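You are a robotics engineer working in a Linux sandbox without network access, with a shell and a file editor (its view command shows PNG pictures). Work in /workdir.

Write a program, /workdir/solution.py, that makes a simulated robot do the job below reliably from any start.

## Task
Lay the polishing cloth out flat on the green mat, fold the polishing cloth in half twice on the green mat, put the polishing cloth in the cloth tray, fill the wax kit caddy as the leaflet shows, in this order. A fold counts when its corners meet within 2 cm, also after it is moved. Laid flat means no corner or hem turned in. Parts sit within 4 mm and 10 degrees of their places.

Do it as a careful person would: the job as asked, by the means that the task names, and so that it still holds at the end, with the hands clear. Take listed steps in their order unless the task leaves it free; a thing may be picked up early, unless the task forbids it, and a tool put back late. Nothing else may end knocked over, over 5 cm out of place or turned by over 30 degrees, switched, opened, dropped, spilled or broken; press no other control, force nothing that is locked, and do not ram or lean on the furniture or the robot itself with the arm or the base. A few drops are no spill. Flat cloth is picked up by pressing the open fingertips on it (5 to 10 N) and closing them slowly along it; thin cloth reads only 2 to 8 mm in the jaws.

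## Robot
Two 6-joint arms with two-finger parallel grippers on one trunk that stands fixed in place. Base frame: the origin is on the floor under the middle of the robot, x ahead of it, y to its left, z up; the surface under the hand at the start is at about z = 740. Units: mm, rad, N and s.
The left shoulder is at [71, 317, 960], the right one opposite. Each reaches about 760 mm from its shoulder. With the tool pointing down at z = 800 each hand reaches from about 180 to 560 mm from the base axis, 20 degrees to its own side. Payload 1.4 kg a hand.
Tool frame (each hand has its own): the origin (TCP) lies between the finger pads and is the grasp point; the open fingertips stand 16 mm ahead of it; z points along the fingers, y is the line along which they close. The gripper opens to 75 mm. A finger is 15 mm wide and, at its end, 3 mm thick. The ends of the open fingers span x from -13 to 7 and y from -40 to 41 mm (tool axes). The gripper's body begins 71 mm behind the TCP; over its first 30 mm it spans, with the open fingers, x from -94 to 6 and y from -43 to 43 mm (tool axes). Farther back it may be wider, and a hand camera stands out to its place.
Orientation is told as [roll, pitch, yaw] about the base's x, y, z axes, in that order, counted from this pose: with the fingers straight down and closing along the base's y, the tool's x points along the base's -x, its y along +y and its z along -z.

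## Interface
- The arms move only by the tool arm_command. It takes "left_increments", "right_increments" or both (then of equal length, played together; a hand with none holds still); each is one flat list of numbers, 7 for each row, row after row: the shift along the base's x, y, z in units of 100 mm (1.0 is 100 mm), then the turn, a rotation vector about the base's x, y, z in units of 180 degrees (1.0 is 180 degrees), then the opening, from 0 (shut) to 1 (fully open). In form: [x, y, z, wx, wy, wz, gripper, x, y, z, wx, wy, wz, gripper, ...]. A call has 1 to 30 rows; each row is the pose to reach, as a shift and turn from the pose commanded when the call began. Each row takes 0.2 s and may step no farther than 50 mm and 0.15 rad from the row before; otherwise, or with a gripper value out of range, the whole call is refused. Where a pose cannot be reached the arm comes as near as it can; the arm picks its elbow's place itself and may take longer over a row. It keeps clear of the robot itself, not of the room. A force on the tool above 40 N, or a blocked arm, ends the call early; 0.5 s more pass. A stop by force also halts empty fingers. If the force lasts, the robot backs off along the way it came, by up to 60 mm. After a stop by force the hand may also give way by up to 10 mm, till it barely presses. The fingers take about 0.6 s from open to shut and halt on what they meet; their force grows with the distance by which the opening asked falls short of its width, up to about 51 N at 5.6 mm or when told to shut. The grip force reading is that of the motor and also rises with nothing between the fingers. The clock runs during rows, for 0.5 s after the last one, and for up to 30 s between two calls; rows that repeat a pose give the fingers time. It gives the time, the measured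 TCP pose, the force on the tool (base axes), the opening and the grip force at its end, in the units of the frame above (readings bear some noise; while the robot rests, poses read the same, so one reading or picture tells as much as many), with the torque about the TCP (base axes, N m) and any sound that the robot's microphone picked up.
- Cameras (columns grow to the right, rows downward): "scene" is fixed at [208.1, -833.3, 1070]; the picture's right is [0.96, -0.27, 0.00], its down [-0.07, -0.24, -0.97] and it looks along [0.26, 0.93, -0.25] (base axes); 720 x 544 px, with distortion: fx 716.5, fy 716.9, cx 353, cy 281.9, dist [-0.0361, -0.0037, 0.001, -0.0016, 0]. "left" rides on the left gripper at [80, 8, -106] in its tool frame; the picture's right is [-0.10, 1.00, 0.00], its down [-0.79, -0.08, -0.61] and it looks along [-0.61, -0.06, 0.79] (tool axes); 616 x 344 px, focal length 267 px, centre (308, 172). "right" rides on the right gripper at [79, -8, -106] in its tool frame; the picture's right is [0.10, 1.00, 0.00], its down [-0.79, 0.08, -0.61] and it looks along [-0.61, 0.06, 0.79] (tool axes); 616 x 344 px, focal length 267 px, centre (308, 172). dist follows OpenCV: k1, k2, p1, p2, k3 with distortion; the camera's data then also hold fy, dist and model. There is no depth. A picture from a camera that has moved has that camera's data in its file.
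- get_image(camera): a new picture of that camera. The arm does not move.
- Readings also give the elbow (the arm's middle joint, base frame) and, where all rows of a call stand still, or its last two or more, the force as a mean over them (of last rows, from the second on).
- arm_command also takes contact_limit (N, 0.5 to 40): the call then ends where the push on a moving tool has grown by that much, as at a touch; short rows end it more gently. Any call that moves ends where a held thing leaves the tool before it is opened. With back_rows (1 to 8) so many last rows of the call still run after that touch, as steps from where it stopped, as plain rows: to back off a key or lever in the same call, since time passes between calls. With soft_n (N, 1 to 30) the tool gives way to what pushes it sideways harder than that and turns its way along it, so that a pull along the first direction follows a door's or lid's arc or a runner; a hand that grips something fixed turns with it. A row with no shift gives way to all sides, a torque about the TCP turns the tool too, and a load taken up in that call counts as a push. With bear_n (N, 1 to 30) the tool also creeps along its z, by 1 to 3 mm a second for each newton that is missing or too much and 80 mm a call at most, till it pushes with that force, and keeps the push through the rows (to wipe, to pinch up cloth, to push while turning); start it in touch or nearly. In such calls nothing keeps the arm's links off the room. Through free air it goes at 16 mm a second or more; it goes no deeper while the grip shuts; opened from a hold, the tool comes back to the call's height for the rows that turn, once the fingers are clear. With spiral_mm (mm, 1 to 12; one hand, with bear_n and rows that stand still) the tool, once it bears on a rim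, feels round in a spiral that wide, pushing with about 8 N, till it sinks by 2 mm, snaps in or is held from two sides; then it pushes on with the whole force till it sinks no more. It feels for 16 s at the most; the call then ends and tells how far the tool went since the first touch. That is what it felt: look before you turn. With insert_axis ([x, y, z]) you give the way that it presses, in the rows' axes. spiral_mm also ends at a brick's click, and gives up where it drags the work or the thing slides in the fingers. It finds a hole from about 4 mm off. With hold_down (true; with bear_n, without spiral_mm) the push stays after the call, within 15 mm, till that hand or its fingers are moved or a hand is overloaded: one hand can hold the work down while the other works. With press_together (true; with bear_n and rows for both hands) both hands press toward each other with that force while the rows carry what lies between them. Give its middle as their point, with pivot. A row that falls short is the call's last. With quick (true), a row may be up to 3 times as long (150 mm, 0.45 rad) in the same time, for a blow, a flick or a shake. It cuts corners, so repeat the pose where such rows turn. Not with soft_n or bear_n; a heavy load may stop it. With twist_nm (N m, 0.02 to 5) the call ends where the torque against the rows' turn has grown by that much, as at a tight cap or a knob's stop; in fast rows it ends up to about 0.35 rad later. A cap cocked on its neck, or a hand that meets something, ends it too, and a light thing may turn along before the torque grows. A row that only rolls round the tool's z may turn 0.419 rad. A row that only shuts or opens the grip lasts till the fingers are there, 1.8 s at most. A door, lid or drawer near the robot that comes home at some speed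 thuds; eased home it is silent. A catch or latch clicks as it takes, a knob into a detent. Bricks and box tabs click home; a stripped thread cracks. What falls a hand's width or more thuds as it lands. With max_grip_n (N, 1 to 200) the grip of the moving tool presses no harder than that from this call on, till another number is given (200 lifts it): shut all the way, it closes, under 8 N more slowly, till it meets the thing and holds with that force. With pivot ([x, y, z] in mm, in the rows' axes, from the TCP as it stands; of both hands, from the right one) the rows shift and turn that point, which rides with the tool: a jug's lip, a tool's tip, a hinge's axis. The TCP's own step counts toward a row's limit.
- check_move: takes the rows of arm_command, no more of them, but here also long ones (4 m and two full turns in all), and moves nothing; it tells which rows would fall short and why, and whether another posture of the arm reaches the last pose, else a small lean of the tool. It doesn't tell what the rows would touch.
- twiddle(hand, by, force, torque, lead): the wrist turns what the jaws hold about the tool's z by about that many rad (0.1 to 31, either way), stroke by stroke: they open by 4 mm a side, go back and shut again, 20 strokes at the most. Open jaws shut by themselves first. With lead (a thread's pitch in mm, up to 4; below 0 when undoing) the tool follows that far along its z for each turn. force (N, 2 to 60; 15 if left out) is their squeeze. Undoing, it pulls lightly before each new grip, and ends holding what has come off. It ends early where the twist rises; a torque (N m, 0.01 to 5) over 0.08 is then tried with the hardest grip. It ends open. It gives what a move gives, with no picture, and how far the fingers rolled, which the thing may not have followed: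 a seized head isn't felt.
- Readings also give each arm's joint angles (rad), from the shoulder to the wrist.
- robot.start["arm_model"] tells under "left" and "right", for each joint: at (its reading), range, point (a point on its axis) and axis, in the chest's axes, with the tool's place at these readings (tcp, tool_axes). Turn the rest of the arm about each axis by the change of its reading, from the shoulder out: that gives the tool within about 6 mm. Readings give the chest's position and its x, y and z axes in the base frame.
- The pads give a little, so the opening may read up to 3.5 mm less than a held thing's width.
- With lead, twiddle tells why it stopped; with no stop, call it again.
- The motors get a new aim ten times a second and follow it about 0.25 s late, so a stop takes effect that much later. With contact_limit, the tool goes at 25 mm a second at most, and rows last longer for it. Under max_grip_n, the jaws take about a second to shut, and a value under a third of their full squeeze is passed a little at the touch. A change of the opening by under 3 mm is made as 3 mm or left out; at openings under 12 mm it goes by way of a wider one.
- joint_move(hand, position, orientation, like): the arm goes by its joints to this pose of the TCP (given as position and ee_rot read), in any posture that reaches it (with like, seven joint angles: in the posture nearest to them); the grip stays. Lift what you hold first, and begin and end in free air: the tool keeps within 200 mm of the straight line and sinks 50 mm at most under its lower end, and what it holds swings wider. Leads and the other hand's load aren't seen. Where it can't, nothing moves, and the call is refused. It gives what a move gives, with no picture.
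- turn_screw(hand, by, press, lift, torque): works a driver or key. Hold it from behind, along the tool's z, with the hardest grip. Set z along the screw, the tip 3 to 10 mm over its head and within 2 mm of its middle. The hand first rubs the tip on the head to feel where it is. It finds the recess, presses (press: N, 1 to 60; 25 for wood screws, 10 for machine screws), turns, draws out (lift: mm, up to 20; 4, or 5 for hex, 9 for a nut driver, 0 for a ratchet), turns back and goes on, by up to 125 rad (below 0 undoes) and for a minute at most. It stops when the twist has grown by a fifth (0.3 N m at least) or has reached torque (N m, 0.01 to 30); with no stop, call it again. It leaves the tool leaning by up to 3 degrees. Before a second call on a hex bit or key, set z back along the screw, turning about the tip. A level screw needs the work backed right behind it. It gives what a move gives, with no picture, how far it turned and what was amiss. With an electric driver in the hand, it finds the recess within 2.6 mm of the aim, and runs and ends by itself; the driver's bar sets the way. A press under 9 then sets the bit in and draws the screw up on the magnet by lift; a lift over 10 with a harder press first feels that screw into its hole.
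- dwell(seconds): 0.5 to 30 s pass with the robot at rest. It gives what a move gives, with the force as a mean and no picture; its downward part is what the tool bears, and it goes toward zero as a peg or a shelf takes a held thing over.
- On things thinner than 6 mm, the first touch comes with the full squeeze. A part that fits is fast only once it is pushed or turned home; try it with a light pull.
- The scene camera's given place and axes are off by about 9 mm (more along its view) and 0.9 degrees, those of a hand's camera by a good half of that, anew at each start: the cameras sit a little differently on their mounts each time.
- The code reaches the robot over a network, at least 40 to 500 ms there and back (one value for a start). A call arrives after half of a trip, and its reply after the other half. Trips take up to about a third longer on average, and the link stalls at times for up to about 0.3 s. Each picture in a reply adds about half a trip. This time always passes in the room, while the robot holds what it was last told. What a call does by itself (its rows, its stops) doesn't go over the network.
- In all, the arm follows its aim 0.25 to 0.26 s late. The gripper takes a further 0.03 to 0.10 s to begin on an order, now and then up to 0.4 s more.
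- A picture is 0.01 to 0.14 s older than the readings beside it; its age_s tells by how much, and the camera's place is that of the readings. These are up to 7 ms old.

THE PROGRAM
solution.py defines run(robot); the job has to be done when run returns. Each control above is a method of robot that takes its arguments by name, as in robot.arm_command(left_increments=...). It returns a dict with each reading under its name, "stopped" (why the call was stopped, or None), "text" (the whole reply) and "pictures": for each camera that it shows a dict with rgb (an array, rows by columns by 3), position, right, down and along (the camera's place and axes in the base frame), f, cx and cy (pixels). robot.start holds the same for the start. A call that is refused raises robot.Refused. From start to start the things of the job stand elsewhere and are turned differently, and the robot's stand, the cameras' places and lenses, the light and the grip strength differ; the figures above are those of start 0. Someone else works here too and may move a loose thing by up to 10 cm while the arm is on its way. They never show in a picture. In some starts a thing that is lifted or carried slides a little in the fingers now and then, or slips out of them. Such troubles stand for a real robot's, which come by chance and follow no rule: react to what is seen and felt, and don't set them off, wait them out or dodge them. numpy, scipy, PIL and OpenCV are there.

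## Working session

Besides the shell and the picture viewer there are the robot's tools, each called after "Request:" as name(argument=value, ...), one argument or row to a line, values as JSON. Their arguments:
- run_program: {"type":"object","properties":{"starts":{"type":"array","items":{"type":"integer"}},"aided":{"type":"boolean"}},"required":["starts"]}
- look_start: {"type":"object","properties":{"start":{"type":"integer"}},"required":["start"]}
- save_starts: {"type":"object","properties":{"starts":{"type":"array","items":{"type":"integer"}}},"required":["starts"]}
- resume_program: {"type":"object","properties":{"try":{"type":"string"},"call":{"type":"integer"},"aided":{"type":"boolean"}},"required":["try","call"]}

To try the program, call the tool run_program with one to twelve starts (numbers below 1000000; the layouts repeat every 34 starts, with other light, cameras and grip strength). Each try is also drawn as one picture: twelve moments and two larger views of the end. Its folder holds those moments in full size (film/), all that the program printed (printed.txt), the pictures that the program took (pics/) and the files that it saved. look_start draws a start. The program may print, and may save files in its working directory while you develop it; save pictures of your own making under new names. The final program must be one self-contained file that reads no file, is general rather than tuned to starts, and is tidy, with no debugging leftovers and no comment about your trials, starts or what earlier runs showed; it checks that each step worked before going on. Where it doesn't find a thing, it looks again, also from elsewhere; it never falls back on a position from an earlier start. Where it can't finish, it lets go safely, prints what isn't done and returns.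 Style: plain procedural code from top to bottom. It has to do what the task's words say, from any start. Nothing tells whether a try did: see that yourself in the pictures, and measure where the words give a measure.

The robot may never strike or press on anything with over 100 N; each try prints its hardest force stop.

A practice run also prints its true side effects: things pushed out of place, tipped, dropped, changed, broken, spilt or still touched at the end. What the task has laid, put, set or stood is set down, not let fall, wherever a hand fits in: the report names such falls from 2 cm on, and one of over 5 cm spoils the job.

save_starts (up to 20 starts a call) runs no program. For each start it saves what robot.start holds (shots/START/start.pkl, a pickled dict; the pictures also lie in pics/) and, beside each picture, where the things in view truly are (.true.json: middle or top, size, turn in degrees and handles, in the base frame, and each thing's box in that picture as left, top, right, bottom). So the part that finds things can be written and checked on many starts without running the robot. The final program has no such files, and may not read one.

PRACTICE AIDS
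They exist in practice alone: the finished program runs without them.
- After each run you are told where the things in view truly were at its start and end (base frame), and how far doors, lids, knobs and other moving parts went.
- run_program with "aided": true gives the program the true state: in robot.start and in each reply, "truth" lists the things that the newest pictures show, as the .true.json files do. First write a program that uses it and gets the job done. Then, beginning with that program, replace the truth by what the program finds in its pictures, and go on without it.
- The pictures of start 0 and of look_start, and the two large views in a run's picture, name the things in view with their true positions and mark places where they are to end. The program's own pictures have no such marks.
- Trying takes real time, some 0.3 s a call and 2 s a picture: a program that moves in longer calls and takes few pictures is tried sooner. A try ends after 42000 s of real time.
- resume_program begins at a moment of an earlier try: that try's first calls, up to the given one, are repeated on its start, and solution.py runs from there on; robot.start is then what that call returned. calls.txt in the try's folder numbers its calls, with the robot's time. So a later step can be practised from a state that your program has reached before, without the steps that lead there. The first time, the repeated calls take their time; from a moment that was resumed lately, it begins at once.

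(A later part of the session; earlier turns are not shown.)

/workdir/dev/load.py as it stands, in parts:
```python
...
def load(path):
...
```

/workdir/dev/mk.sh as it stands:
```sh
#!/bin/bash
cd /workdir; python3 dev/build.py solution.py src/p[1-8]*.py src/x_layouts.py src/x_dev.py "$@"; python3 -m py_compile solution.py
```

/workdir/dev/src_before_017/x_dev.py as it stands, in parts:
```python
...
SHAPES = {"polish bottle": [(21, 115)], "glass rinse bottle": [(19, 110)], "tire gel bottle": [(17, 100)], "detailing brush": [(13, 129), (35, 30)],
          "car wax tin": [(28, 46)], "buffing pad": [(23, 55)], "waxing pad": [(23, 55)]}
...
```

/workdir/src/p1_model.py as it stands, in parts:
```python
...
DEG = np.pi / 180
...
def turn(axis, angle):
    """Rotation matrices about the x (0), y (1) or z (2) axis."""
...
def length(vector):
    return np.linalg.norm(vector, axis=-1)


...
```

View /workdir/view/m.png

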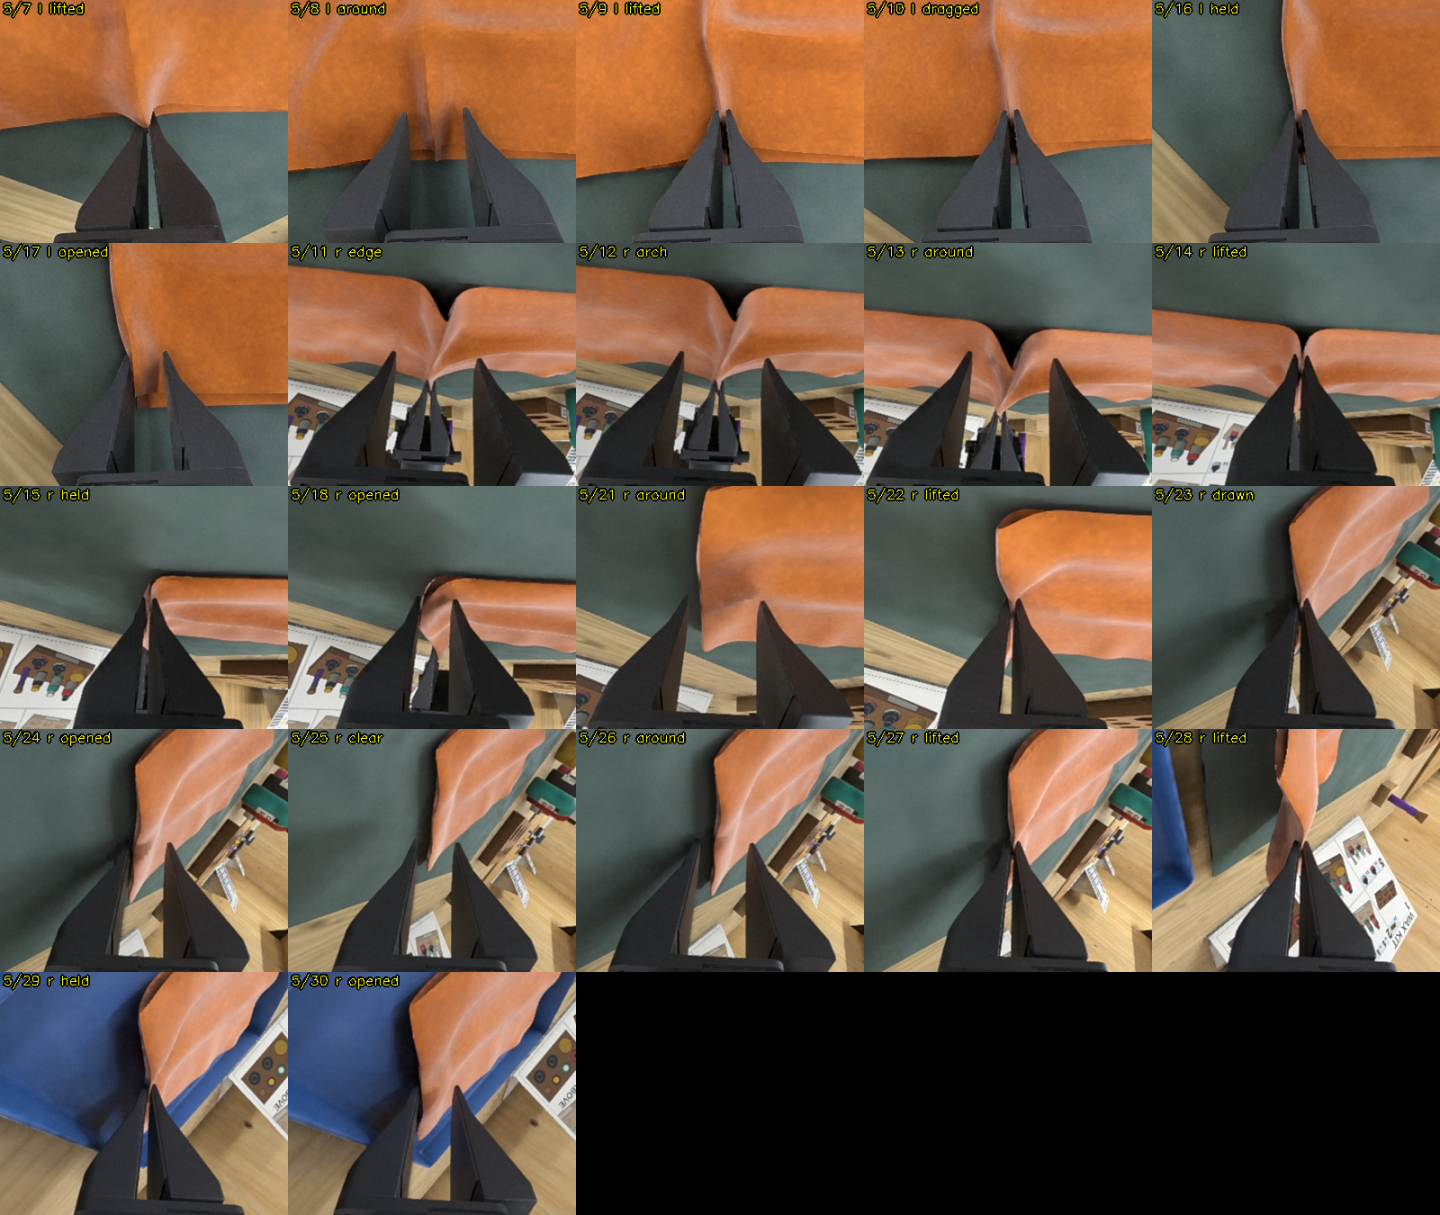

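View /workdir/runs/029_start5/film.png

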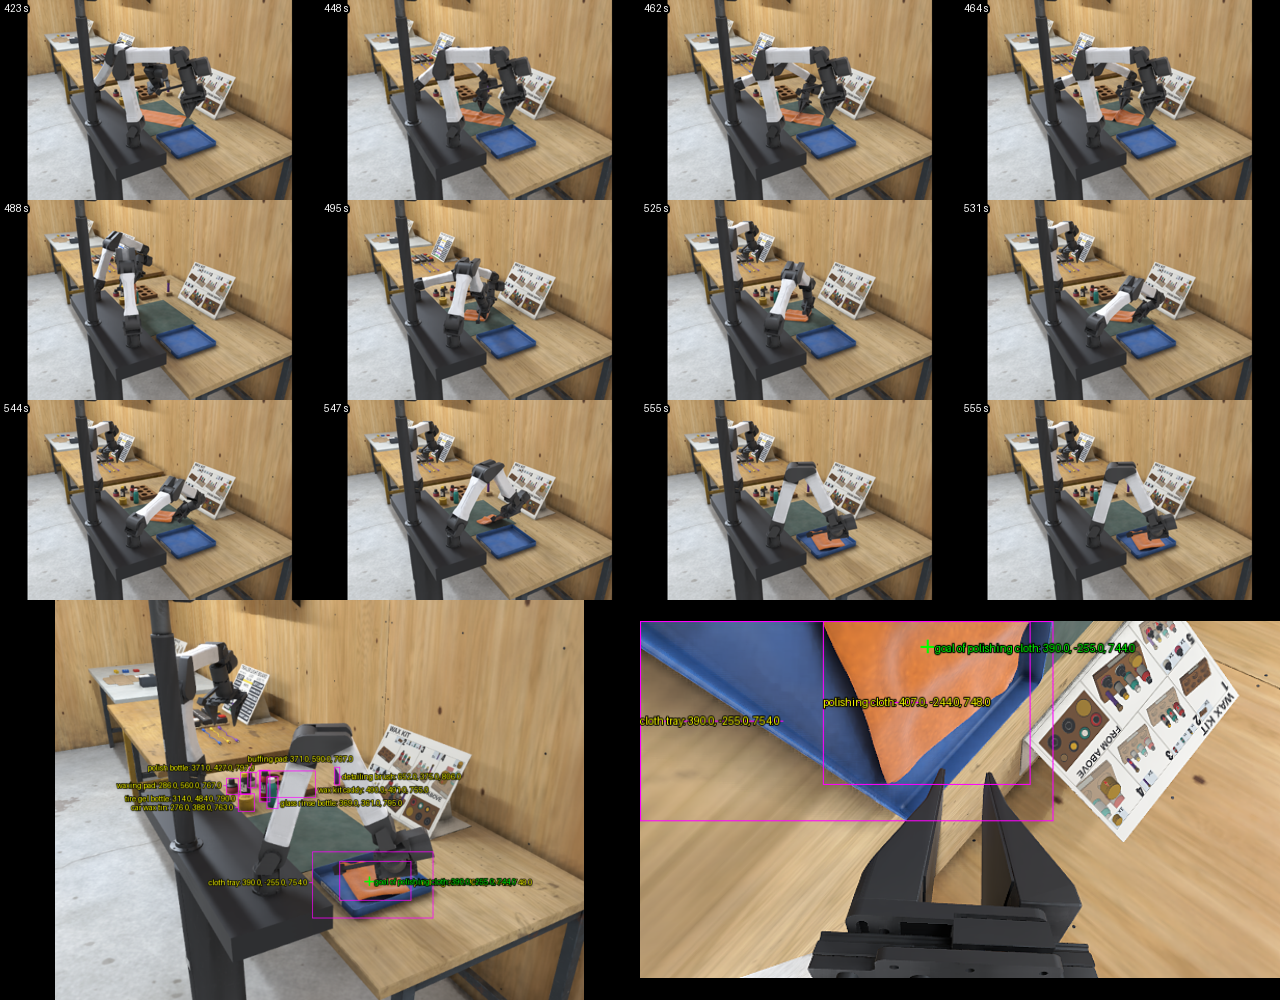

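```bash
cd /workdir; mkdir -p dev/old/run_029; cp src/p*.py dev/e20.py dev/old/run_029/
sed -n 1,135p src/p1_model.py
```

```text
"""Spread, fold and stow the polishing cloth, then fill the wax kit caddy.

Lengths are in mm and angles in rad, in the base frame. Poses are true poses: the errors of
the arms and of the hand cameras are estimated from the mat, the caddy and the fingertips.
"""
import itertools
import pickle, time  #DEV

import cv2
import numpy as np
from scipy.ndimage import gaussian_filter1d, maximum_filter1d, minimum_filter1d
from scipy.optimize import least_squares
from scipy.spatial import cKDTree
from scipy.spatial.transform import Rotation

DEG = np.pi / 180
UP = np.array([0.0, 0.0, 1.0])
HANDS = ("left", "right")
OTHER = {"left": "right", "right": "left"}

# The robot.
SHOULDER = {"left": np.array([60.0, 300.0, 960.0]), "right": np.array([60.0, -300.0, 960.0])}
UPPER_ARM, FOREARM, FOREARM_BEND = 264.0, np.hypot(245, 60), np.arctan2(60, 245)
WRIST_TO_TCP = np.array([44.0, 0.0, 166.3])
TOOL_DOWN = np.diag([-1.0, 1.0, -1.0])
JOINT_LOW = np.array([-2.5, -1.536, 0.035, -1.536, -1.536, -2.059])
JOINT_HIGH = np.array([2.5, 2.059, 3.054, 1.536, 1.536, 2.059])
LINK_MASS = np.array([0.15, 1.47, 0.98, 0.47, 0.4, 0.7])
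STIFFNESS = np.array([80.0, 80, 80, 10, 10, 10])
FRICTION_LAG = np.array([0.22, 0.42, 0.55, 0.40, 0.45, 0.40]) * DEG
GEAR_PLAY = np.array([0.15, 0.04, 0.02, 0.02, 0.07, 0.05]) * DEG
EXTRA_TILTS = np.arange(-60, 96, 2.5) * DEG
FULL_OPENING = 75.0
TIP_AHEAD = 16.0
# A finger from its tip on: z in the tool frame, x of its curved back, its thickness.
FINGER_PROFILE = np.array([[16, -6.5, 3], [5, -15, 4.6], [-5, -22.3, 6.5], [-12, -26, 8.2], [-26, -36, 14],
                           [-40, -49, 20], [-52, -66, 23], [-63, -94, 24]])

# Errors of one arm: joint offsets, sag per N m, play under gravity, shift and lean of its
# foot, shift and turn of its camera. Both arms, the mat and the caddy share one estimate.
OFFSET, SAG, PLAY = slice(0, 6), slice(6, 12), slice(12, 18)
SHIFT, LEAN, CAMERA_SHIFT, CAMERA_TURN = slice(18, 21), slice(21, 24), slice(24, 27), slice(27, 30)
ERROR_MEAN = np.r_[np.zeros(6), np.array([0, .03, .1, .2, 0, 0, 0, 0, 0, .1, .1, .35]) * DEG, np.zeros(12)]
ERROR_SPREAD = np.r_[np.array([.7, 1, 1.5, 2, 2, 2.5, 0, .1, .15, .4, .3, 0, 0, .05, .08, .2, .15, .3]) * DEG,
                     7, 3, 3, .3 * DEG, .6 * DEG, 0, 3.5, 3.5, 3.5, np.full(3, .45 * DEG)]
SLOTS = {"left": slice(0, 30), "right": slice(30, 60), "mat": slice(60, 63), "caddy": slice(63, 66)}

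# The things of the job.
TABLE_Z, MAT_Z = 740.0, 743.0
MAT_HALF = np.array([180.0, 210.0])
SHORT, LONG, DIAGONAL = 300.0, 360.0, 469.0
PINCH_PUSH, BRUSH_PUSH, RIDGE_OPENING, WIDE_RIDGE = 8.0, 6.0, 48.0, 56.0
TIP_INSET, FLAP, EDGE = 30.0, 14.0, 11.0

state = {}


class GiveUp(Exception):
    """The job cannot be carried on."""


def log(*words):  #DEV
    with np.printoptions(precision=1, suppress=True, linewidth=200), open("log.txt", "a") as f:  #DEV
        print("%6.1f %5d" % (state["reading"]["time_s"], time.time() - state["t0"]), *words, file=f)  #DEV


# ---------------------------------------------------------------- geometry

def turn(axis, angle):
    """Rotation matrices about the x (0), y (1) or z (2) axis."""
    angle = np.asarray(angle, float)
    matrix = np.zeros(angle.shape + (3, 3))
    i, j = (axis + 1) % 3, (axis + 2) % 3
    matrix[..., axis, axis] = 1
    matrix[..., i, i] = matrix[..., j, j] = np.cos(angle)
    matrix[..., j, i] = np.sin(angle)
    matrix[..., i, j] = -np.sin(angle)
    return matrix


def spun(vector):
    return Rotation.from_rotvec(vector).as_matrix()


def turn_between(first, second):
    return Rotation.from_matrix(second @ first.T).as_rotvec()


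def apply(matrix, vector):
    return np.einsum("...ij,...j->...i", matrix, vector)


def length(vector):
    return np.linalg.norm(vector, axis=-1)


def unit(vector):
    vector = np.asarray(vector, float)
    return vector / (length(vector)[..., None] + 1e-9)


def bearing(vector):
    return np.arctan2(vector[..., 1], vector[..., 0])


def heading(angle):
    return np.stack([np.cos(angle), np.sin(angle)], -1)


def wrapped(angle):
    return (angle + np.pi) % (2 * np.pi) - np.pi


def across(vector):
    return np.stack([-vector[..., 1], vector[..., 0]], -1)


def at_height(xy, z):
    xy = np.asarray(xy, float)[..., :2]
    return np.concatenate([xy, np.broadcast_to(np.asarray(z, float)[..., None], xy.shape[:-1] + (1,))], -1)


def combinations(*choices):
    """One flat array for each argument, together holding every combination."""
    return [grid.ravel() for grid in np.meshgrid(*choices, indexing="ij")]


def tool_turn(yaw, tilt=0.0, side=0.0, spin=0.0):
    """Tool axes: fingers down and facing yaw, then tilted forward, to the side, and spun."""
    return turn(2, yaw) @ turn(1, -np.asarray(tilt)) @ turn(0, side) @ turn(2, spin) @ TOOL_DOWN


# ---------------------------------------------------------------- arm model

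def chain(hand, q):
```

```bash
cd /workdir; sed -n '1,/^def straight/p' src/p2_motion.py; cat src/p3_sight.py
```

```text
# ---------------------------------------------------------------- clearance

def hand_points(opening):
    """Points on the fingers, the gripper's body and the camera's stick, in the tool frame."""
    points = []
    for z, back, thick in FINGER_PROFILE:
        for x, side in itertools.product(np.linspace(6, back, 2 + int(6 - back) // 22), (-1, 1)):
            points += [(x, side * opening / 2, z), (x, side * (opening / 2 + thick * (1 - (6 - x) / 170)), z)]
    points += itertools.product((-94, -69, -44, -19, 6), (-47, -24, 0, 24, 47), (-71, -98))
    points += [(x, 0, -112) for x in (20, 40, 60)]
    points += itertools.product((70, 102), (-19, 19), (-98, -128))
    return np.array(points, float)


def arm_balls(hand, q):
    """Centres and radii of balls that cover the wrist and the two long links."""
    places, _, position, axes = chain(hand, q + errors_of(hand)[OFFSET])
    shoulder, elbow, knuckle, wrist = (places[..., k, :] for k in (1, 2, 3, 4))
    centres = [wrist + axes[..., 2] * 40, wrist, (wrist + knuckle) / 2, knuckle]
    centres += [elbow + (knuckle - elbow) * k / 4 for k in range(4)] + [(shoulder + elbow) / 2]
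    return np.stack(centres, -2) + errors_of(hand)[SHIFT], np.array([36, 52, 52, 42, 45, 40, 40, 40, 45.0])


def box_distance(points, box):
    centre, axes, half = box
    beyond = np.abs((points - centre) @ axes) - half
    return length(np.maximum(beyond, 0)) + np.minimum(beyond.max(-1), 0)


def post_distance(points, xy, radius, top):
    out, up = length(points[..., :2] - xy) - radius, points[..., 2] - top
    return np.hypot(np.maximum(out, 0), np.maximum(up, 0)) + np.minimum(np.maximum(out, up), 0)


def room_distance(points, ignore=()):
    """Distance from points to the nearest thing that stands on the table or belongs to the robot's trunk."""
    nearest = box_distance(points, (np.array([-20.0, 0, 875]), np.eye(3), np.array([150.0, 400, 45])))
    nearest = np.minimum(nearest, box_distance(points, (np.array([0.0, 0, 840]), np.eye(3), np.array([170.0, 170, 80]))))
    nearest = np.minimum(nearest, post_distance(points, np.array([-40.0, 0]), 60, 1700))
    for name, box in state["fixtures"].items():
        if name not in ignore:
            nearest = np.minimum(nearest, box_distance(points, box))
    for name, part in state["parts"].items():
        if name not in ignore:
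            for radius, height in part["shape"]:
                nearest = np.minimum(nearest, post_distance(points, part["xy"], radius, part["foot"] + height))
    return nearest


def clearance(hand, q, opening, ignore=(), other=None):
    """Least gap between an arm at q and the room or the other arm; the fingertips may touch the table."""
    position, axes = true_pose(hand, q)
    model = hand_points(opening)
    points = position[..., None, :] + model @ np.swapaxes(axes, -1, -2)
    centres, radii = arm_balls(hand, q)
    gap = np.minimum(room_distance(points, ignore).min(-1), (room_distance(centres[..., :8, :], ignore) - radii[:8]).min(-1))
    gap = np.minimum(gap, points[..., model[:, 2] < -30, 2].min(-1) - TABLE_Z)
    if "arm" not in ignore:
        other = state["goal"][OTHER[hand]] if other is None else other
        gap = np.minimum(gap, arms_gap(hand, q, other))
    return np.nan_to_num(gap, nan=-99.0)


def padded_balls(hand, q):
    """Centres and radii of balls that cover an arm and its hand, with the margin that the robot keeps by itself."""
    pairs = np.array([[0, 12, -2, 22], [-15, 18, -30, 30], [-48, 20, -56, 34], [-10, 20, -58, 32], [-72, 22, -85, 38], [-22, 22, -85, 38]], float)
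    hand_balls = np.vstack([pairs, pairs * (1, -1, 1, 1), [[45, 0, -112, 23], [86, 0, -112, 36]]])
    centres, radii = arm_balls(hand, q)
    position, axes = true_pose(hand, q)
    return (np.concatenate([centres, position[..., None, :] + hand_balls[:, :3] @ np.swapaxes(axes, -1, -2)], -2),
            np.r_[radii + (15, 19, 19, 22, 33, 22, 22, 22, 25), hand_balls[:, 3]])


def arms_gap(hand, q, other):
    """Least gap between this arm at q and the other one at its angles."""
    (mine, my_radii), (theirs, their_radii) = padded_balls(hand, q), padded_balls(OTHER[hand], other)
    squares = np.sum(mine ** 2, -1)[..., :, None] + np.sum(theirs ** 2, -1)[..., None, :] - 2 * mine @ np.swapaxes(theirs, -1, -2)
    return (np.sqrt(np.abs(squares)) - my_radii[:, None] - their_radii).min((-1, -2))


# ---------------------------------------------------------------- motion

def goal_pose(hand):
    return true_pose(hand, state["goal"][hand])


def straight(first, second, count):
# ---------------------------------------------------------------- cameras and calibration

def project(view, points):
    local = (points - view["place"]) @ view["axes"]
    return local[..., :2] / np.maximum(local[..., 2:], 1e-3) * view["f"] + view["centre"]


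def rays(view, pixels):
    flat = (np.asarray(pixels, float) - view["centre"]) / view["f"]
    return at_height(flat, 1.0) @ view["axes"].T


def on_plane(view, pixels, z):
    ray = rays(view, pixels)
    return view["place"] + ray * ((z - view["place"][2]) / np.minimum(ray[..., 2], -1e-3))[..., None]


def sample(image, pixels):
    """Colours or values of a picture at any array of pixels."""
    flat = np.asarray(pixels, np.float32).reshape(-1, 2)
    padded = np.resize(flat, (-(-len(flat) // 1000), 1000, 2))
    values = cv2.remap(image, padded, None, cv2.INTER_LINEAR, borderMode=cv2.BORDER_REPLICATE)
    return values.reshape((-1,) + image.shape[2:])[:len(flat)].reshape(pixels.shape[:-1] + image.shape[2:])


def free_pixels(hand, opening):
    """The part of a hand's picture that its own gripper does not hide."""
    f, centre, size = state["lens"][hand]
    place, axes = camera_pose(hand, np.zeros(3), np.eye(3))
    view = {"place": place, "axes": axes, "f": f, "centre": centre}
    points = hand_points(opening)
    points = points[points[:, 0] < 10]
    mask = np.ones(size[::-1], np.uint8)
    finger = points[:, 2] > -70
    for part in (finger & (np.arange(len(points)) // 2 % 2 == 0), finger & (np.arange(len(points)) // 2 % 2 == 1), ~finger):
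        cv2.fillConvexPoly(mask, cv2.convexHull(project(view, points[part]).round().astype(np.int32)), 0)
    rail = project(view, np.array([[8, -60, -62], [8, 60, -62], [8, 60, -100], [8, -60, -100.0]]))
    cv2.fillConvexPoly(mask, rail.round().astype(np.int32), 0)
    return cv2.erode(mask, np.ones((7, 7), np.uint8))


def sees(view, points):
    """Whether points fall on the free part of a picture."""
    pixels = project(view, points)
    inside = np.all((pixels > 2) & (pixels < np.array(view["free"].shape[::-1]) - 3), -1)
    return inside & (sample(view["free"], np.clip(pixels, -9, 9999)) > 0)


def behind_arm(place, points, hand, q):
    """Whether an arm hides points from a place."""
    centres, radii = padded_balls(hand, q)
    away = length(centres - place)
    return np.any(unit(points - place) @ unit(centres - place).T > np.sqrt(np.maximum(1 - (0.85 * radii / away) ** 2, 0)), -1)


def look(hand):
    """A new picture with the best known pose of its camera."""
    picture = state["robot"].get_image(camera=hand)["pictures"][hand]
    place, turned = state["mount"][hand]
    axes = given_axes(picture) @ turned.T
    q = solve_chain(hand, picture["position"] - axes @ place, axes)
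    view = {"hand": hand, "rgb": picture["rgb"], "q": read_angles(hand) if np.isnan(q).any() else q,
            "sense": read_sense(hand), "opening": jaw_width(hand), "other": read_angles(OTHER[hand]), "f": picture["f"],
            "centre": np.array([picture["cx"], picture["cy"]])}
    place_view(view)
    state["pictures"].append(view)  #DEV
    view["number"] = len(state["pictures"])  #DEV
    for old in state["pictures"][-24:-20]:  #DEV
        old.pop("soft", 0), old.pop("free", 0)  #DEV
    log("  picture", view["number"], hand)  #DEV
    return view


def place_view(view):
    view["place"], view["axes"] = camera_pose(view["hand"], *true_pose(view["hand"], view["q"], view["sense"]))
    view["free"] = free_pixels(view["hand"], view["opening"])
    pixels = table_grid((0, 0), view["free"].shape[::-1], 1)
    view["free"][behind_arm(view["place"], view["place"] + rays(view, pixels), OTHER[view["hand"]], view["other"])] = 0
    view["soft"] = cv2.GaussianBlur(view["rgb"].astype(np.float32), (0, 0), 0.8) + 4


def camera_slopes(view, target):
    """How the camera shifts and turns, relative to the target, with each number of the estimate."""
    hand = view["hand"]
    places, axes, _, tool = chain(hand, view["q"] + joint_error(hand, view["q"]))
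    torque = gravity_torque(hand, view["q"])
    joints = np.vstack([np.cross(axes, view["place"] - places).T, axes.T])
    own = np.zeros((6, 30))
    own[:, OFFSET], own[:, SAG], own[:, PLAY] = joints, joints * torque, joints * np.tanh(torque / 0.05)
    own[:3, SHIFT], own[:3, CAMERA_SHIFT], own[3:, CAMERA_TURN] = np.eye(3), tool, tool
    own[:, LEAN] = np.vstack([np.cross(np.eye(3), view["place"] - SHOULDER[hand]).T, np.eye(3)])
    slopes = np.zeros((6, len(state["estimate"])))
    slopes[:, SLOTS[hand]] = own
    swing = np.cross(UP, view["place"] - at_height(errors_of(target), 0))
    slopes[:, SLOTS[target]] = -np.array([[1, 0, 0, 0, 0, 0], [0, 1, 0, 0, 0, 0], [*swing, *UP]]).T
    return slopes


def learn(slopes, miss, noise):
    """Kalman update of the estimate."""
    gain = state["doubt"] @ slopes.T @ np.linalg.inv(slopes @ state["doubt"] @ slopes.T + noise)
    state["estimate"] = state["estimate"] + gain @ miss
    state["doubt"] = state["doubt"] - gain @ slopes @ state["doubt"]


def register(view, target, misfit, gates):
    """Fit a picture's camera to the edges of the mat or the caddy, and learn from the correction.

    misfit(view) gives each edge point's distance, in pixels, from the target's nearest edge.
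    """
    slopes = camera_slopes(view, target)
    jitter = np.diag(np.r_[np.full(3, 0.7), np.full(3, 0.15 * DEG)] ** 2)
    root = np.linalg.cholesky(slopes @ state["doubt"] @ slopes.T + jitter)

    def moved(numbers):
        change = root @ numbers
        return dict(view, place=view["place"] + change[:3], axes=spun(change[3:]) @ view["axes"])

    numbers = np.zeros(6)
    for gate in gates:
        near = np.abs(misfit(moved(numbers))) < gate
        if near.sum() < 40:
            return False
        weight = min(1.0, np.sqrt(60 / near.sum())) / max(0.4, gate / 8)

        def residuals(numbers):
            miss = np.clip(misfit(moved(numbers))[near], -2 * gate, 2 * gate)
            return np.r_[weight * miss / np.sqrt(1 + (3 * miss / gate) ** 2) ** 0.5, numbers]

        fit = least_squares(residuals, numbers, method="lm", max_nfev=80)
        numbers = fit.x
    log("   ", target, "points", near.sum(), "of", len(near), "rms %.2f" % np.std(misfit(moved(numbers))[near]), "surprise %.1f" % length(numbers), "shift", (root @ numbers)[:3], "turn", (root @ numbers)[3:] / DEG)  #DEV
    if length(numbers) > 9:
        return False
    seen = fit.jac[:-6] @ np.linalg.inv(root)
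    basis, triangle = np.linalg.qr(seen)
    before = errors_of(target).copy()
    learn(triangle @ slopes, triangle @ root @ numbers - basis.T @ fit.fun[:-6], triangle @ jitter @ triangle.T + np.eye(6))
    fitted, after = moved(numbers), errors_of(target)
    swing = turn(2, after[2] - before[2])
    view["place"] = at_height(after, 0) + swing @ (fitted["place"] - at_height(before, 0))
    view["axes"] = swing @ fitted["axes"]
    return True


def place_target(target, pose, spread):
    """Start the estimate of the mat's or the caddy's place and turn afresh."""
    slot = SLOTS[target]
    state["estimate"][slot] = pose
    state["doubt"][slot, :] = state["doubt"][:, slot] = 0
    state["doubt"][slot, slot] = np.diag(np.square(spread))


def to_local(target, points):
    x, y, yaw = errors_of(target)
    return (points[..., :2] - (x, y)) @ turn(2, yaw)[:2, :2]


def from_local(target, points):
    x, y, yaw = errors_of(target)
    return np.asarray(points, float) @ turn(2, yaw)[:2, :2].T + (x, y)


def learn_fingertips(hand, views):
    """Tie the camera to the fingers, whose outline is the same in all pictures of the open hand."""
    f, centre, _ = state["lens"][hand]
    images = [view["soft"] for view in views if view["hand"] == hand and view["opening"] > FULL_OPENING - 1]
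    profile = FINGER_PROFILE[:4]
    outline = np.vstack([np.c_[np.full(4, 5.5), profile[:, 2], profile[:, 0]][::-1], [5.5, 0, TIP_AHEAD],
                         np.c_[profile[:, 1], np.zeros(4), profile[:, 0]]]) + (0, FULL_OPENING / 2, 0)
    outline = np.vstack([np.linspace(a, b, 5, endpoint=False) for a, b in zip(outline, outline[1:])])

    def expected(points, change=np.zeros(6)):
        kept = state["estimate"].copy()
        errors_of(hand)[CAMERA_SHIFT.start:] += change
        place, axes = camera_pose(hand, np.zeros(3), np.eye(3))
        state["estimate"] = kept
        return project({"place": place, "axes": axes, "f": f, "centre": centre}, points)

    miss = []
    for side in (-1, 1):
        pixels = expected(outline * (1, side, 1))
        normals = unit(across(np.gradient(pixels, axis=0)))
        shift = np.zeros(2)
        for span, step in ((22, 1.0), (1.5, 0.25)):
            shifts = shift + table_grid((-span, -span), (span + step, span + step), step).reshape(-1, 2)
            spots = pixels + shifts[:, None]
            contrast = sum(np.sqrt(length(sample(image, spots + normals) - sample(image, spots - normals))) for image in images)
            shift = shifts[np.argmax(contrast.mean(1))]
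        miss += list(shift)
    tips = np.array([[0, side * (FULL_OPENING / 2 + 2), 5.0] for side in (-1, 1)])
    slopes = np.zeros((4, len(state["estimate"])))
    slopes[:, SLOTS[hand]][:, CAMERA_SHIFT.start:] = np.array([(expected(tips, change) - expected(tips)).ravel() * 1e3 for change in np.eye(6) * 1e-3]).T
    log("  fingertips", hand, "miss", np.array(miss))  #DEV
    if abs(miss[0] - miss[2]) > 20 or abs(miss[1] - miss[3]) > 6:
        return False
    learn(slopes, np.array(miss), np.eye(4) * 0.7 ** 2)
    return True


def viewpoint(hand, points, wish, opening=0.0, ignore=(), steady=25.0):
    """A posture whose camera is near the wished place and shows the points."""
    tilt, side, spin, dx, dy, dz = combinations(np.array([-20, -8, 4, 16, 30, 45]) * DEG, np.arange(-30, 31, 15) * DEG,
                                                np.arange(-100, 101, 25) * DEG, [0, -45, -100, -170], [0, -50, 50], [0, -45, 45])
    outward = unit(at_height(wish - SHOULDER[hand], 0))
    places = wish + dx[:, None] * outward + dy[:, None] * np.cross(UP, outward) + dz[:, None] * UP
    axes = tool_turn(bearing(places - SHOULDER[hand]), tilt, side, spin)
    offset, camera_axes = camera_pose(hand, np.zeros(3), axes)
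    f, centre, size = state["lens"][hand]
    local = (points - places[:, None]) @ camera_axes
    pixels = np.clip(local[..., :2] / np.maximum(local[..., 2:], 1e-3) * f + centre, -1, size) + 1
    room = cv2.distanceTransform(np.pad(free_pixels(hand, opening), 1), cv2.DIST_L2, 3)
    shown = np.minimum(room[pixels[..., 1].astype(int), pixels[..., 0].astype(int)], 12) / 12
    if OTHER[hand] in state["holding"]:
        distinct, index = np.unique(places, axis=0, return_inverse=True)
        shown *= ~np.array([behind_arm(place, points, OTHER[hand], state["goal"][OTHER[hand]]) for place in distinct])[index.ravel()]
    cost = 900 * (1 - shown.mean(1)) + length(places - wish)
    order = np.argsort(cost)[:3000]
    q = motor_angles(hand, (places - offset)[order], axes[order])
    cost = cost[order] + steady * np.abs(q - state["goal"][hand]).max(1)
    usable = np.nonzero(slack(q) > 0.01)[0]
    usable = usable[np.argsort(cost[usable])]
    for begin in range(0, len(usable), 60):
        batch = usable[begin:begin + 60]
        clear = (clearance(hand, q[batch], opening, tuple(ignore) + (() if OTHER[hand] in state["holding"] else ("arm",))) > 25) & (true_pose(hand, q[batch])[0][:, 2] > state.get("floor", 800))
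        if clear.any():
            return q[batch[np.argmax(clear)]]
    return None


def look_from(hand, points, wish, opening=0.0):
    q = viewpoint(hand, points, np.asarray(wish, float), opening)
    if q is not None:
        travel(hand, q, opening)
    return look(hand)


# ---------------------------------------------------------------- the mat

def mat_mask(soft):
    red, green, blue = np.moveaxis(soft, -1, 0)
    return (green > red * 1.04) & (green > blue * 0.98) & (green > 35) & (green < 180) & (green < red * 1.7)


def mat_points():
    corners = np.array([[1, 1], [0, 1], [-1, 1], [-1, 0], [-1, -1], [0, -1], [1, -1], [1, 0], [0, 0]])
    return at_height(from_local("mat", corners * MAT_HALF), MAT_Z)


def mat_edge_pixels(view):
    """Pixels where the mat borders on the wood, with the direction toward the wood."""
    mask = cv2.morphologyEx(mat_mask(view["soft"]).astype(np.uint8), cv2.MORPH_OPEN, np.ones((3, 3)))
    outlines = [c[:, 0] for c in cv2.findContours(mask, cv2.RETR_EXTERNAL, cv2.CHAIN_APPROX_NONE)[0] if cv2.contourArea(c) > 400]
    pixels = np.vstack(outlines + [np.zeros((1, 2), int)])[::2].astype(float)
    blurred = cv2.GaussianBlur(mask.astype(np.float32), (0, 0), 2.5)
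    outward = -unit(sample(np.dstack([cv2.Sobel(blurred, cv2.CV_32F, 1, 0), cv2.Sobel(blurred, cv2.CV_32F, 0, 1)]), pixels))
    steps = np.arange(-3, 6.01, 0.25)
    profile = sample(view["soft"], pixels[:, None] + steps[:, None] * outward[:, None])
    red, green, blue = profile[:, -3:].mean(1).T
    wood = (red > green * 1.03) & (red < green * 1.42) & (green > blue * 1.15) & (red > profile[:, 0, 0] * 1.4)
    wood &= np.all((pixels > 6) & (pixels < np.array(mask.shape[::-1]) - 7), 1)
    rise = np.diff(profile[..., 0] + profile[..., 1], axis=1)
    weight = np.maximum(rise - 0.5 * rise.max(1, keepdims=True), 0)
    return (pixels + (weight @ (steps[1:] - 0.125) / (weight.sum(1) + 1e-9))[:, None] * outward)[wood], outward[wood]


def register_on_mat(view, gates=(8, 3, 1.5)):
    pixels, outward = mat_edge_pixels(view)
    flat = at_height((pixels - view["centre"]) / view["f"], 1.0)
    corners = mat_points()[[0, 2, 4, 6, 0]]
    middle = mat_points()[8]

    def misfit(view):
        starts, ends = corners[:-1].copy(), corners[1:].copy()
        facing = np.sum((view["place"] - starts) * ((starts + ends) / 2 - middle), 1) > 0
        starts[facing, 2] = ends[facing, 2] = TABLE_Z
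        lines = np.cross(starts - view["place"], ends - view["place"]) @ view["axes"]
        lines /= length(lines[:, :2])[:, None]
        distance = flat @ lines.T * view["f"] + 1000 * (outward @ lines[:, :2].T < 0.9)
        return distance[np.arange(len(flat)), np.argmin(np.abs(distance), 1)]

    return register(view, "mat", misfit, gates)


def table_grid(low, high, cell):
    x, y = np.meshgrid(np.arange(low[0], high[0], cell), np.arange(low[1], high[1], cell))
    return np.stack([x, y], -1)


def locate_mat(views):
    """Best place and turn of the mat's rectangle over the green that the pictures show, and its share seen."""
    cell = 8.0
    grid = table_grid((-100, -1000), (1100, 1000), cell)
    votes = np.zeros(grid.shape[:2], np.float32)
    for view in views:
        points = at_height(grid, MAT_Z)
        colours = sample(view["soft"], np.clip(project(view, points), -9, 9999))
        wood = (colours[..., 0] > colours[..., 1] * 1.03) & (colours[..., 0] < colours[..., 1] * 1.42) & (colours[..., 1] > colours[..., 2] * 1.15)
        votes += sees(view, points) * (mat_mask(colours) * 1.0 - wood + 0.7 * cloth_mask(colours))
    votes = np.clip(votes, -1, 1)
    best = (-np.inf, None)
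    for yaw in np.arange(-45, 45, 3) * DEG:
        local = table_grid((-280, -280), (281, 281), cell) @ turn(2, yaw)[:2, :2]
        kernel = np.all(np.abs(local) < MAT_HALF, -1).astype(np.float32)
        score = cv2.filter2D(votes, -1, kernel / kernel.sum(), borderType=cv2.BORDER_CONSTANT)
        best = max(best, (float(score.max()), (*grid.reshape(-1, 2)[score.argmax()], yaw)))
    return np.array(best[1]), best[0]


def cloth_mask(soft):
    red, green, blue = np.moveaxis(soft, -1, 0)
    return (red > green * 1.42) & (green > blue * 0.95) & (red > 60) & (red < green * 3.2)


def calibrate():
    """Find the mat and learn the errors of both arms from pictures of it."""
    state["floor"] = 930.0
    views = [look(hand) for hand in HANDS]
    for hand, x, y in (("right", 420, -150), ("left", 420, 150), ("right", 420, -500), ("left", 420, 500)):
        pose, share = locate_mat(views)
        log("mat", pose[:2], pose[2] / DEG, "share %.2f" % share)  #DEV
        if share > 0.6:
            break
        spot = np.array([x, y, MAT_Z])
        views.append(look_from(hand, spot + 150 * np.array([[1, 1, 0], [1, -1, 0], [-1, 1, 0], [-1, -1, 0]]), spot + (-170, 0, 420), FULL_OPENING))
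    else:
        pose, share = locate_mat(views)
        if share < 0.4:
            raise GiveUp("the green mat was not found")
    place_target("mat", pose, (25, 25, 4 * DEG))
    for hand in sorted(HANDS, key=lambda name: length(SHOULDER[name][:2] - pose[:2])):
        sign = 1 if hand == "left" else -1
        if arms_gap(hand, state["goal"][hand], state["goal"][OTHER[hand]]) < 400:
            park(OTHER[hand])
        fitted, tips = 0, False
        for number, offset in enumerate(((-230, 60, 400), (-60, 200, 360), (-120, -120, 330), (-200, 160, 300), (-40, 40, 420),
                                         (-150, 250, 420), (-250, -60, 330), (-100, 100, 300))):
            views.append(look_from(hand, mat_points(), mat_points()[8] + np.array(offset) * (1, sign, 1), FULL_OPENING))
            fitted += register_on_mat(views[-1], (8, 3, 1.5) if fitted > 1 else (50, 25, 10, 4, 1.5))
            tips = tips or (number >= 3 and learn_fingertips(hand, views))
            if fitted >= 4 and tips:
                break
        else:
            raise GiveUp("the %s camera could not be calibrated on the mat" % hand)
    log("mat", errors_of("mat")[:2], errors_of("mat")[2] / DEG)  #DEV
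```

```bash
cd /workdir/dev; sed -n '/^def run/,$p' e8.py | head -60; cat > t20.py <<'E'
from load import *
L=S.LAYOUTS
for s in range(34):
    l=L[s]; mat=np.array(l['cloth tray'])+(0,355)
    names=list(SHAPES); P=np.array([l[n] for n in names]); c=np.array(l['wax kit caddy']); yaw=l['caddy yaw']
    d=length(P-(60,300)); dr=length(P-(60,-300))
    R=np.array([SHAPES[n][-1][0] for n in names]); G=length(P[:,None]-P)-R[:,None]-R+999*np.eye(7)
    loc=np.abs((P-c)@turn(2,yaw*DEG)[:2,:2]); 
    print(s,mat.astype(int),'caddy',c.astype(int),int(yaw),'d',int(length(c-(60,300))),int(length(c-(60,-300))),'parts',d.astype(int),'R',int(dr.min()),'mingap',int(G.min()))
E
python3 t20.py; cat v11.py; python3 -c "
import json,glob
for t in json.load(open(glob.glob('/workdir/shots/5/pics/*scene.true.json')[0])): print(t)"
```

```text
def run(robot):
    try:
        print("files:", open("/workdir/dev/mk.sh").read()[:12])
    except Exception as e:
        print("no file", repr(e))
    print("clock", time.time())
    if "left_position" in robot.start and robot.start["time_s"] < 1:
        return collect(robot)
    resume(robot)
    try:
        state.update(stretch=0, release=6, bite=40., roll=1.5)
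        outline = survey_cloth()
        cloth_truth("survey", ("left", "right", "scene"))
        log("ACT fold")
        first_fold(outline, "hang")
        outline = survey_cloth()
        cloth_truth("survey", ("left", "right", "scene"))
        if area_of(outline) < 0.75 * 4 * CLOTH_HALF.prod():
            log("ACT fold2")
            second_fold(outline, "hang")
            outline = survey_cloth()
            cloth_truth("survey", ("left", "right", "scene"))
    except (GiveUp, TypeError) as e:
        log("GIVEUP", e)
    finally:
        dump()
0 [440 100] caddy [607 544] 47 d 598 1005 parts [374 282 283 636 483 405 458] R 739 mingap 53
1 [ 490 -200] caddy [592 177] -96 d 546 714 parts [397 313 677 699 415 383 322] R 515 mingap 30
2 [340 150] caddy [515 562] -155 d 525 974 parts [337 309 403 524 210 361 260] R 732 mingap 40
3 [440 150] caddy [543 599] 85 d 568 1020 parts [680 460 475 562 256 382 328] R 762 mingap 28
4 [ 390 -100] caddy [534 318] 103 d 474 778 parts [333 301 446 585 258 201 206] R 532 mingap 30
5 [390 100] caddy [490 491] -90 d 470 900 parts [335 314 313 596 233 425 344] R 721 mingap 26
6 [340   0] caddy [447 417] 81 d 404 814 parts [258 199 287 517 166 377 131] R 598 mingap 35
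7 [440 150] caddy [528 525] -98 d 519 948 parts [669 409 421 638 287 414 327] R 769 mingap 32
8 [ 490 -100] caddy [583 339] 77 d 524 825 parts [395 320 412 718 300 309 583] R 577 mingap 32
9 [440   0] caddy [600 385] 9 d 546 872 parts [621 373 343 530 347 377 261] R 673 mingap 25
10 [440  50] caddy [633 466] -18 d 596 956 parts [409 270 375 543 222 425 345] R 677 mingap 34
11 [390 100] caddy [564 542] 125 d 559 981 parts [270 430 389 564 205 363 345] R 693 mingap 39
12 [ 440 -150] caddy [542 205] -92 d 491 698 parts [373 444 374 620 291 371 256] R 470 mingap 31
13 [390 150] caddy [519 603] 67 d 549 1012 parts [315 422 486 613 232 388 380] R 766 mingap 27
14 [ 490 -100] caddy [585 318] -170 d 525 810 parts [413 340 490 682 305 262 479] R 599 mingap 26
15 [340 100] caddy [489 512] -5 d 478 918 parts [257 329 286 542 176 299 410] R 682 mingap 26
16 [340 100] caddy [436 449] -92 d 404 838 parts [548 430 173 510 256 336 295] R 710 mingap 32
17 [440   0] caddy [545 350] -94 d 487 811 parts [325 290 361 654 247 363 446] R 632 mingap 32
18 [390   0] caddy [542 401] -18 d 492 850 parts [290 334 338 551 457 243 205] R 656 mingap 32
19 [440 100] caddy [583 592] -121 d 598 1034 parts [459 439 531 599 297 406 394] R 731 mingap 20
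20 [ 490 -100] caddy [591 258] -88 d 532 770 parts [430 347 404 701 310 422 306] R 555 mingap 29
21 [ 490 -100] caddy [580 255] -90 d 521 760 parts [693 363 361 683 314 298 412] R 531 mingap 34
22 [440 250] caddy [523 600] -84 d 551 1012 parts [384 492 410 622 630 426 548] R 901 mingap 36
23 [390   0] caddy [460 353] -80 d 403 765 parts [261 623 216 538 197 330 475] R 621 mingap 34
24 [440 150] caddy [540 629] -91 d 581 1045 parts [427 535 453 615 309 407 342] R 754 mingap 31
25 [440 150] caddy [543 510] -88 d 526 943 parts [349 701 397 663 288 474 357] R 773 mingap 21
26 [440 -50] caddy [644 324] 171 d 584 854 parts [406 307 673 618 373 348 236] R 637 mingap 38
27 [490   0] caddy [665 468] -125 d 627 977 parts [284 369 559 694 446 331 429] R 665 mingap 31
28 [ 440 -150] caddy [541 253] -87 d 483 732 parts [361 267 475 724 280 346 373] R 552 mingap 32
29 [ 490 -100] caddy [646 349] 66 d 588 874 parts [393 427 548 687 320 330 287] R 577 mingap 28
30 [ 490 -100] caddy [557 251] -84 d 499 742 parts [384 467 359 629 314 307 292] R 537 mingap 28
31 [390   0] caddy [478 347] -85 d 420 770 parts [218 564 390 546 226 273 302] R 614 mingap 31
32 [ 390 -100] caddy [589 288] -167 d 529 790 parts [353 282 364 588 496 237 247] R 554 mingap 31
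33 [ 390 -100] caddy [500 266] -88 d 441 716 parts [334 335 212 565 263 301 217] R 542 mingap 25
# python3 v11.py RUN start n1,n2,.. cols scale [x0 x1 y0 y1]: whole pictures
from load import *
V=load(f'{sys.argv[1]}_start{sys.argv[2]}'); c=list(map(int,sys.argv[6:10])) if len(sys.argv)>6 else [0,616,0,344]
show([label(V[int(n)-1]['rgb'][c[2]:c[3],c[0]:c[1]].copy(),f"{n} {V[int(n)-1].get('tag','')}") for n in sys.argv[3].split(',')],int(sys.argv[4]),'m',float(sys.argv[5]))
time_s
things
```

```bash
cd /workdir/dev; sed -n '/^def collect/,/^def run/p' e8.py; python3 -c "
import json,glob
for t in json.load(open(glob.glob('/workdir/shots/5/pics/*scene.true.json')[0]))['things'][2:]: print(t)"; python3 - <<'E'
from load import *
V=load('011_start9'); print([(v['number'],v['hand'][0],v.get('tag')) for v in V])
E
python3 v11.py 011 9 11,12,13,14,15,16,17,18,19 3 0.85
```

```text
def collect(robot):
    wake(robot)
    calibrate()
    true_room()
    state["floor"] = 900
    park("right")
    for x, y in ((-40, 330), (170, 200), (120, 480), (-60, 520)):
        spot = at_height(from_local("mat", (x, y)), TABLE_Z)
        view = look_from("left", spot + 170 * np.array([[1, 1, 0], [1, -1, 0], [-1, 1, 0], [-1, -1, 0]]), spot + (-130, 0, 420), FULL_OPENING)
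        view["tag"] = "parts"
        register_on_mat(view)
    spot = at_height(from_local("mat", (340, 30)), 870)
    look_from("left", spot + np.array([[-90, 300, -130], [-90, -300, -130], [60, 300, 130], [60, -300, 130]]), spot + (-420, 0, 200), FULL_OPENING)["tag"] = "leaflet"
    state["floor"] = 885
    spot = at_height(from_true(LAYOUTS[layout()]["wax kit caddy"]), 770)
    out = unit(at_height(spot - SHOULDER["left"], 0))
    for back, side, up in ((60, 0, 260), (170, 90, 230), (170, -90, 230), (230, 0, 200)):
        look_from("left", spot + 95 * np.array([[1, 1, 0], [1, -1, 0], [-1, 1, 0], [-1, -1, 0]]), spot - back * out + side * np.cross(UP, out) + up * UP, FULL_OPENING)["tag"] = "caddy"
    for name, part in state["parts"].items():
        spot = at_height(part["xy"], 790)
        out = unit(at_height(spot - SHOULDER["left"], 0))
        look_from("left", spot + np.array([[40, 40, -50], [40, -40, 60], [-40, 40, 60], [-40, -40, -50]]), spot - 150 * out + 190 * UP, FULL_OPENING)["tag"] = name
    park("left")
    spot = at_height(from_local("mat", (0, -355)), 760)
    view = look_from("right", spot + 140 * np.array([[1, 1.5, 0], [1, -1, 0], [-1, 1.5, 0], [-1, -1, 0]]), spot + (-80, 0, 350), FULL_OPENING)
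    view["tag"] = "tray"
    register_on_mat(view)
    dump()


def run(robot):
{'name': 'tray', 'top': [390.0, -255.0, 744.0], 'size': [220.0, 250.0], 'yaw': -90.0}
{'name': 'wax kit caddy', 'centre': [490.0, 491.0, 755.0], 'size': [230.0, 132.0, 30.0], 'yaw': -90.0, 'tilt': 0, 'foot_top_z': [740.0, 770.0], 'box': [279, 234, 354, 273]}
{'name': 'polish bottle', 'centre': [371.0, 427.0, 797.0], 'size': [42.0, 42.0, 115.0], 'yaw': -96.0, 'tilt': 0, 'foot_top_z': [740.0, 855.0]}
{'name': 'glass rinse bottle', 'centre': [369.0, 361.0, 795.0], 'size': [38.0, 38.0, 110.0], 'yaw': 114.0, 'tilt': 0, 'foot_top_z': [740.0, 850.0]}
{'name': 'tire gel bottle', 'centre': [314.0, 484.0, 790.0], 'size': [34.0, 34.0, 100.0], 'yaw': -84.0, 'tilt': 0, 'foot_top_z': [740.0, 840.0], 'box': [252, 234, 266, 264]}
{'name': 'detailing brush', 'centre': [652.0, 375.0, 806.0], 'size': [26.0, 26.0, 125.0], 'yaw': -98.0, 'tilt': 0, 'foot_top_z': [744.0, 869.0], 'box': [379, 215, 389, 251]}
{'name': 'car wax tin', 'centre': [276.0, 388.0, 763.0], 'size': [56.0, 56.0, 46.0], 'yaw': 148.0, 'tilt': 0, 'foot_top_z': [740.0, 786.0], 'box': [249, 263, 271, 287]}
{'name': 'buffing pad', 'centre': [371.0, 590.0, 767.0], 'size': [46.0, 46.0, 55.0], 'yaw': 158.0, 'tilt': 0, 'foot_top_z': [740.0, 795.0], 'box': [262, 234, 273, 255]}
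{'name': 'waxing pad', 'centre': [286.0, 560.0, 767.0], 'size': [46.0, 46.0, 55.0], 'yaw': -135.0, 'tilt': 0, 'foot_top_z': [740.0, 795.0], 'box': [233, 242, 249, 264]}
{'name': 'cloth tray', 'centre': [390.0, -255.0, 754.0], 'size': [226.0, 256.0, 28.0], 'yaw': -90.0, 'tilt': 0, 'foot_top_z': [740.0, 768.0], 'box': [350, 338, 514, 432]}
[(1, 'l', None), (2, 'r', None), (3, 'r', None), (4, 'r', None), (5, 'r', None), (6, 'r', None), (7, 'l', None), (8, 'l', None), (9, 'l', None), (10, 'l', None), (11, 'l', 'parts'), (12, 'l', 'parts'), (13, 'l', 'parts'), (14, 'l', 'parts'), (15, 'l', 'leaflet'), (16, 'l', 'caddy'), (17, 'l', 'caddy'), (18, 'l', 'caddy'), (19, 'l', 'caddy'), (20, 'l', 'polish bottle'), (21, 'l', 'glass rinse bottle'), (22, 'l', 'tire gel bottle'), (23, 'l', 'detailing brush'), (24, 'l', 'car wax tin'), (25, 'l', 'buffing pad'), (26, 'l', 'waxing pad'), (27, 'r', 'tray')]
```

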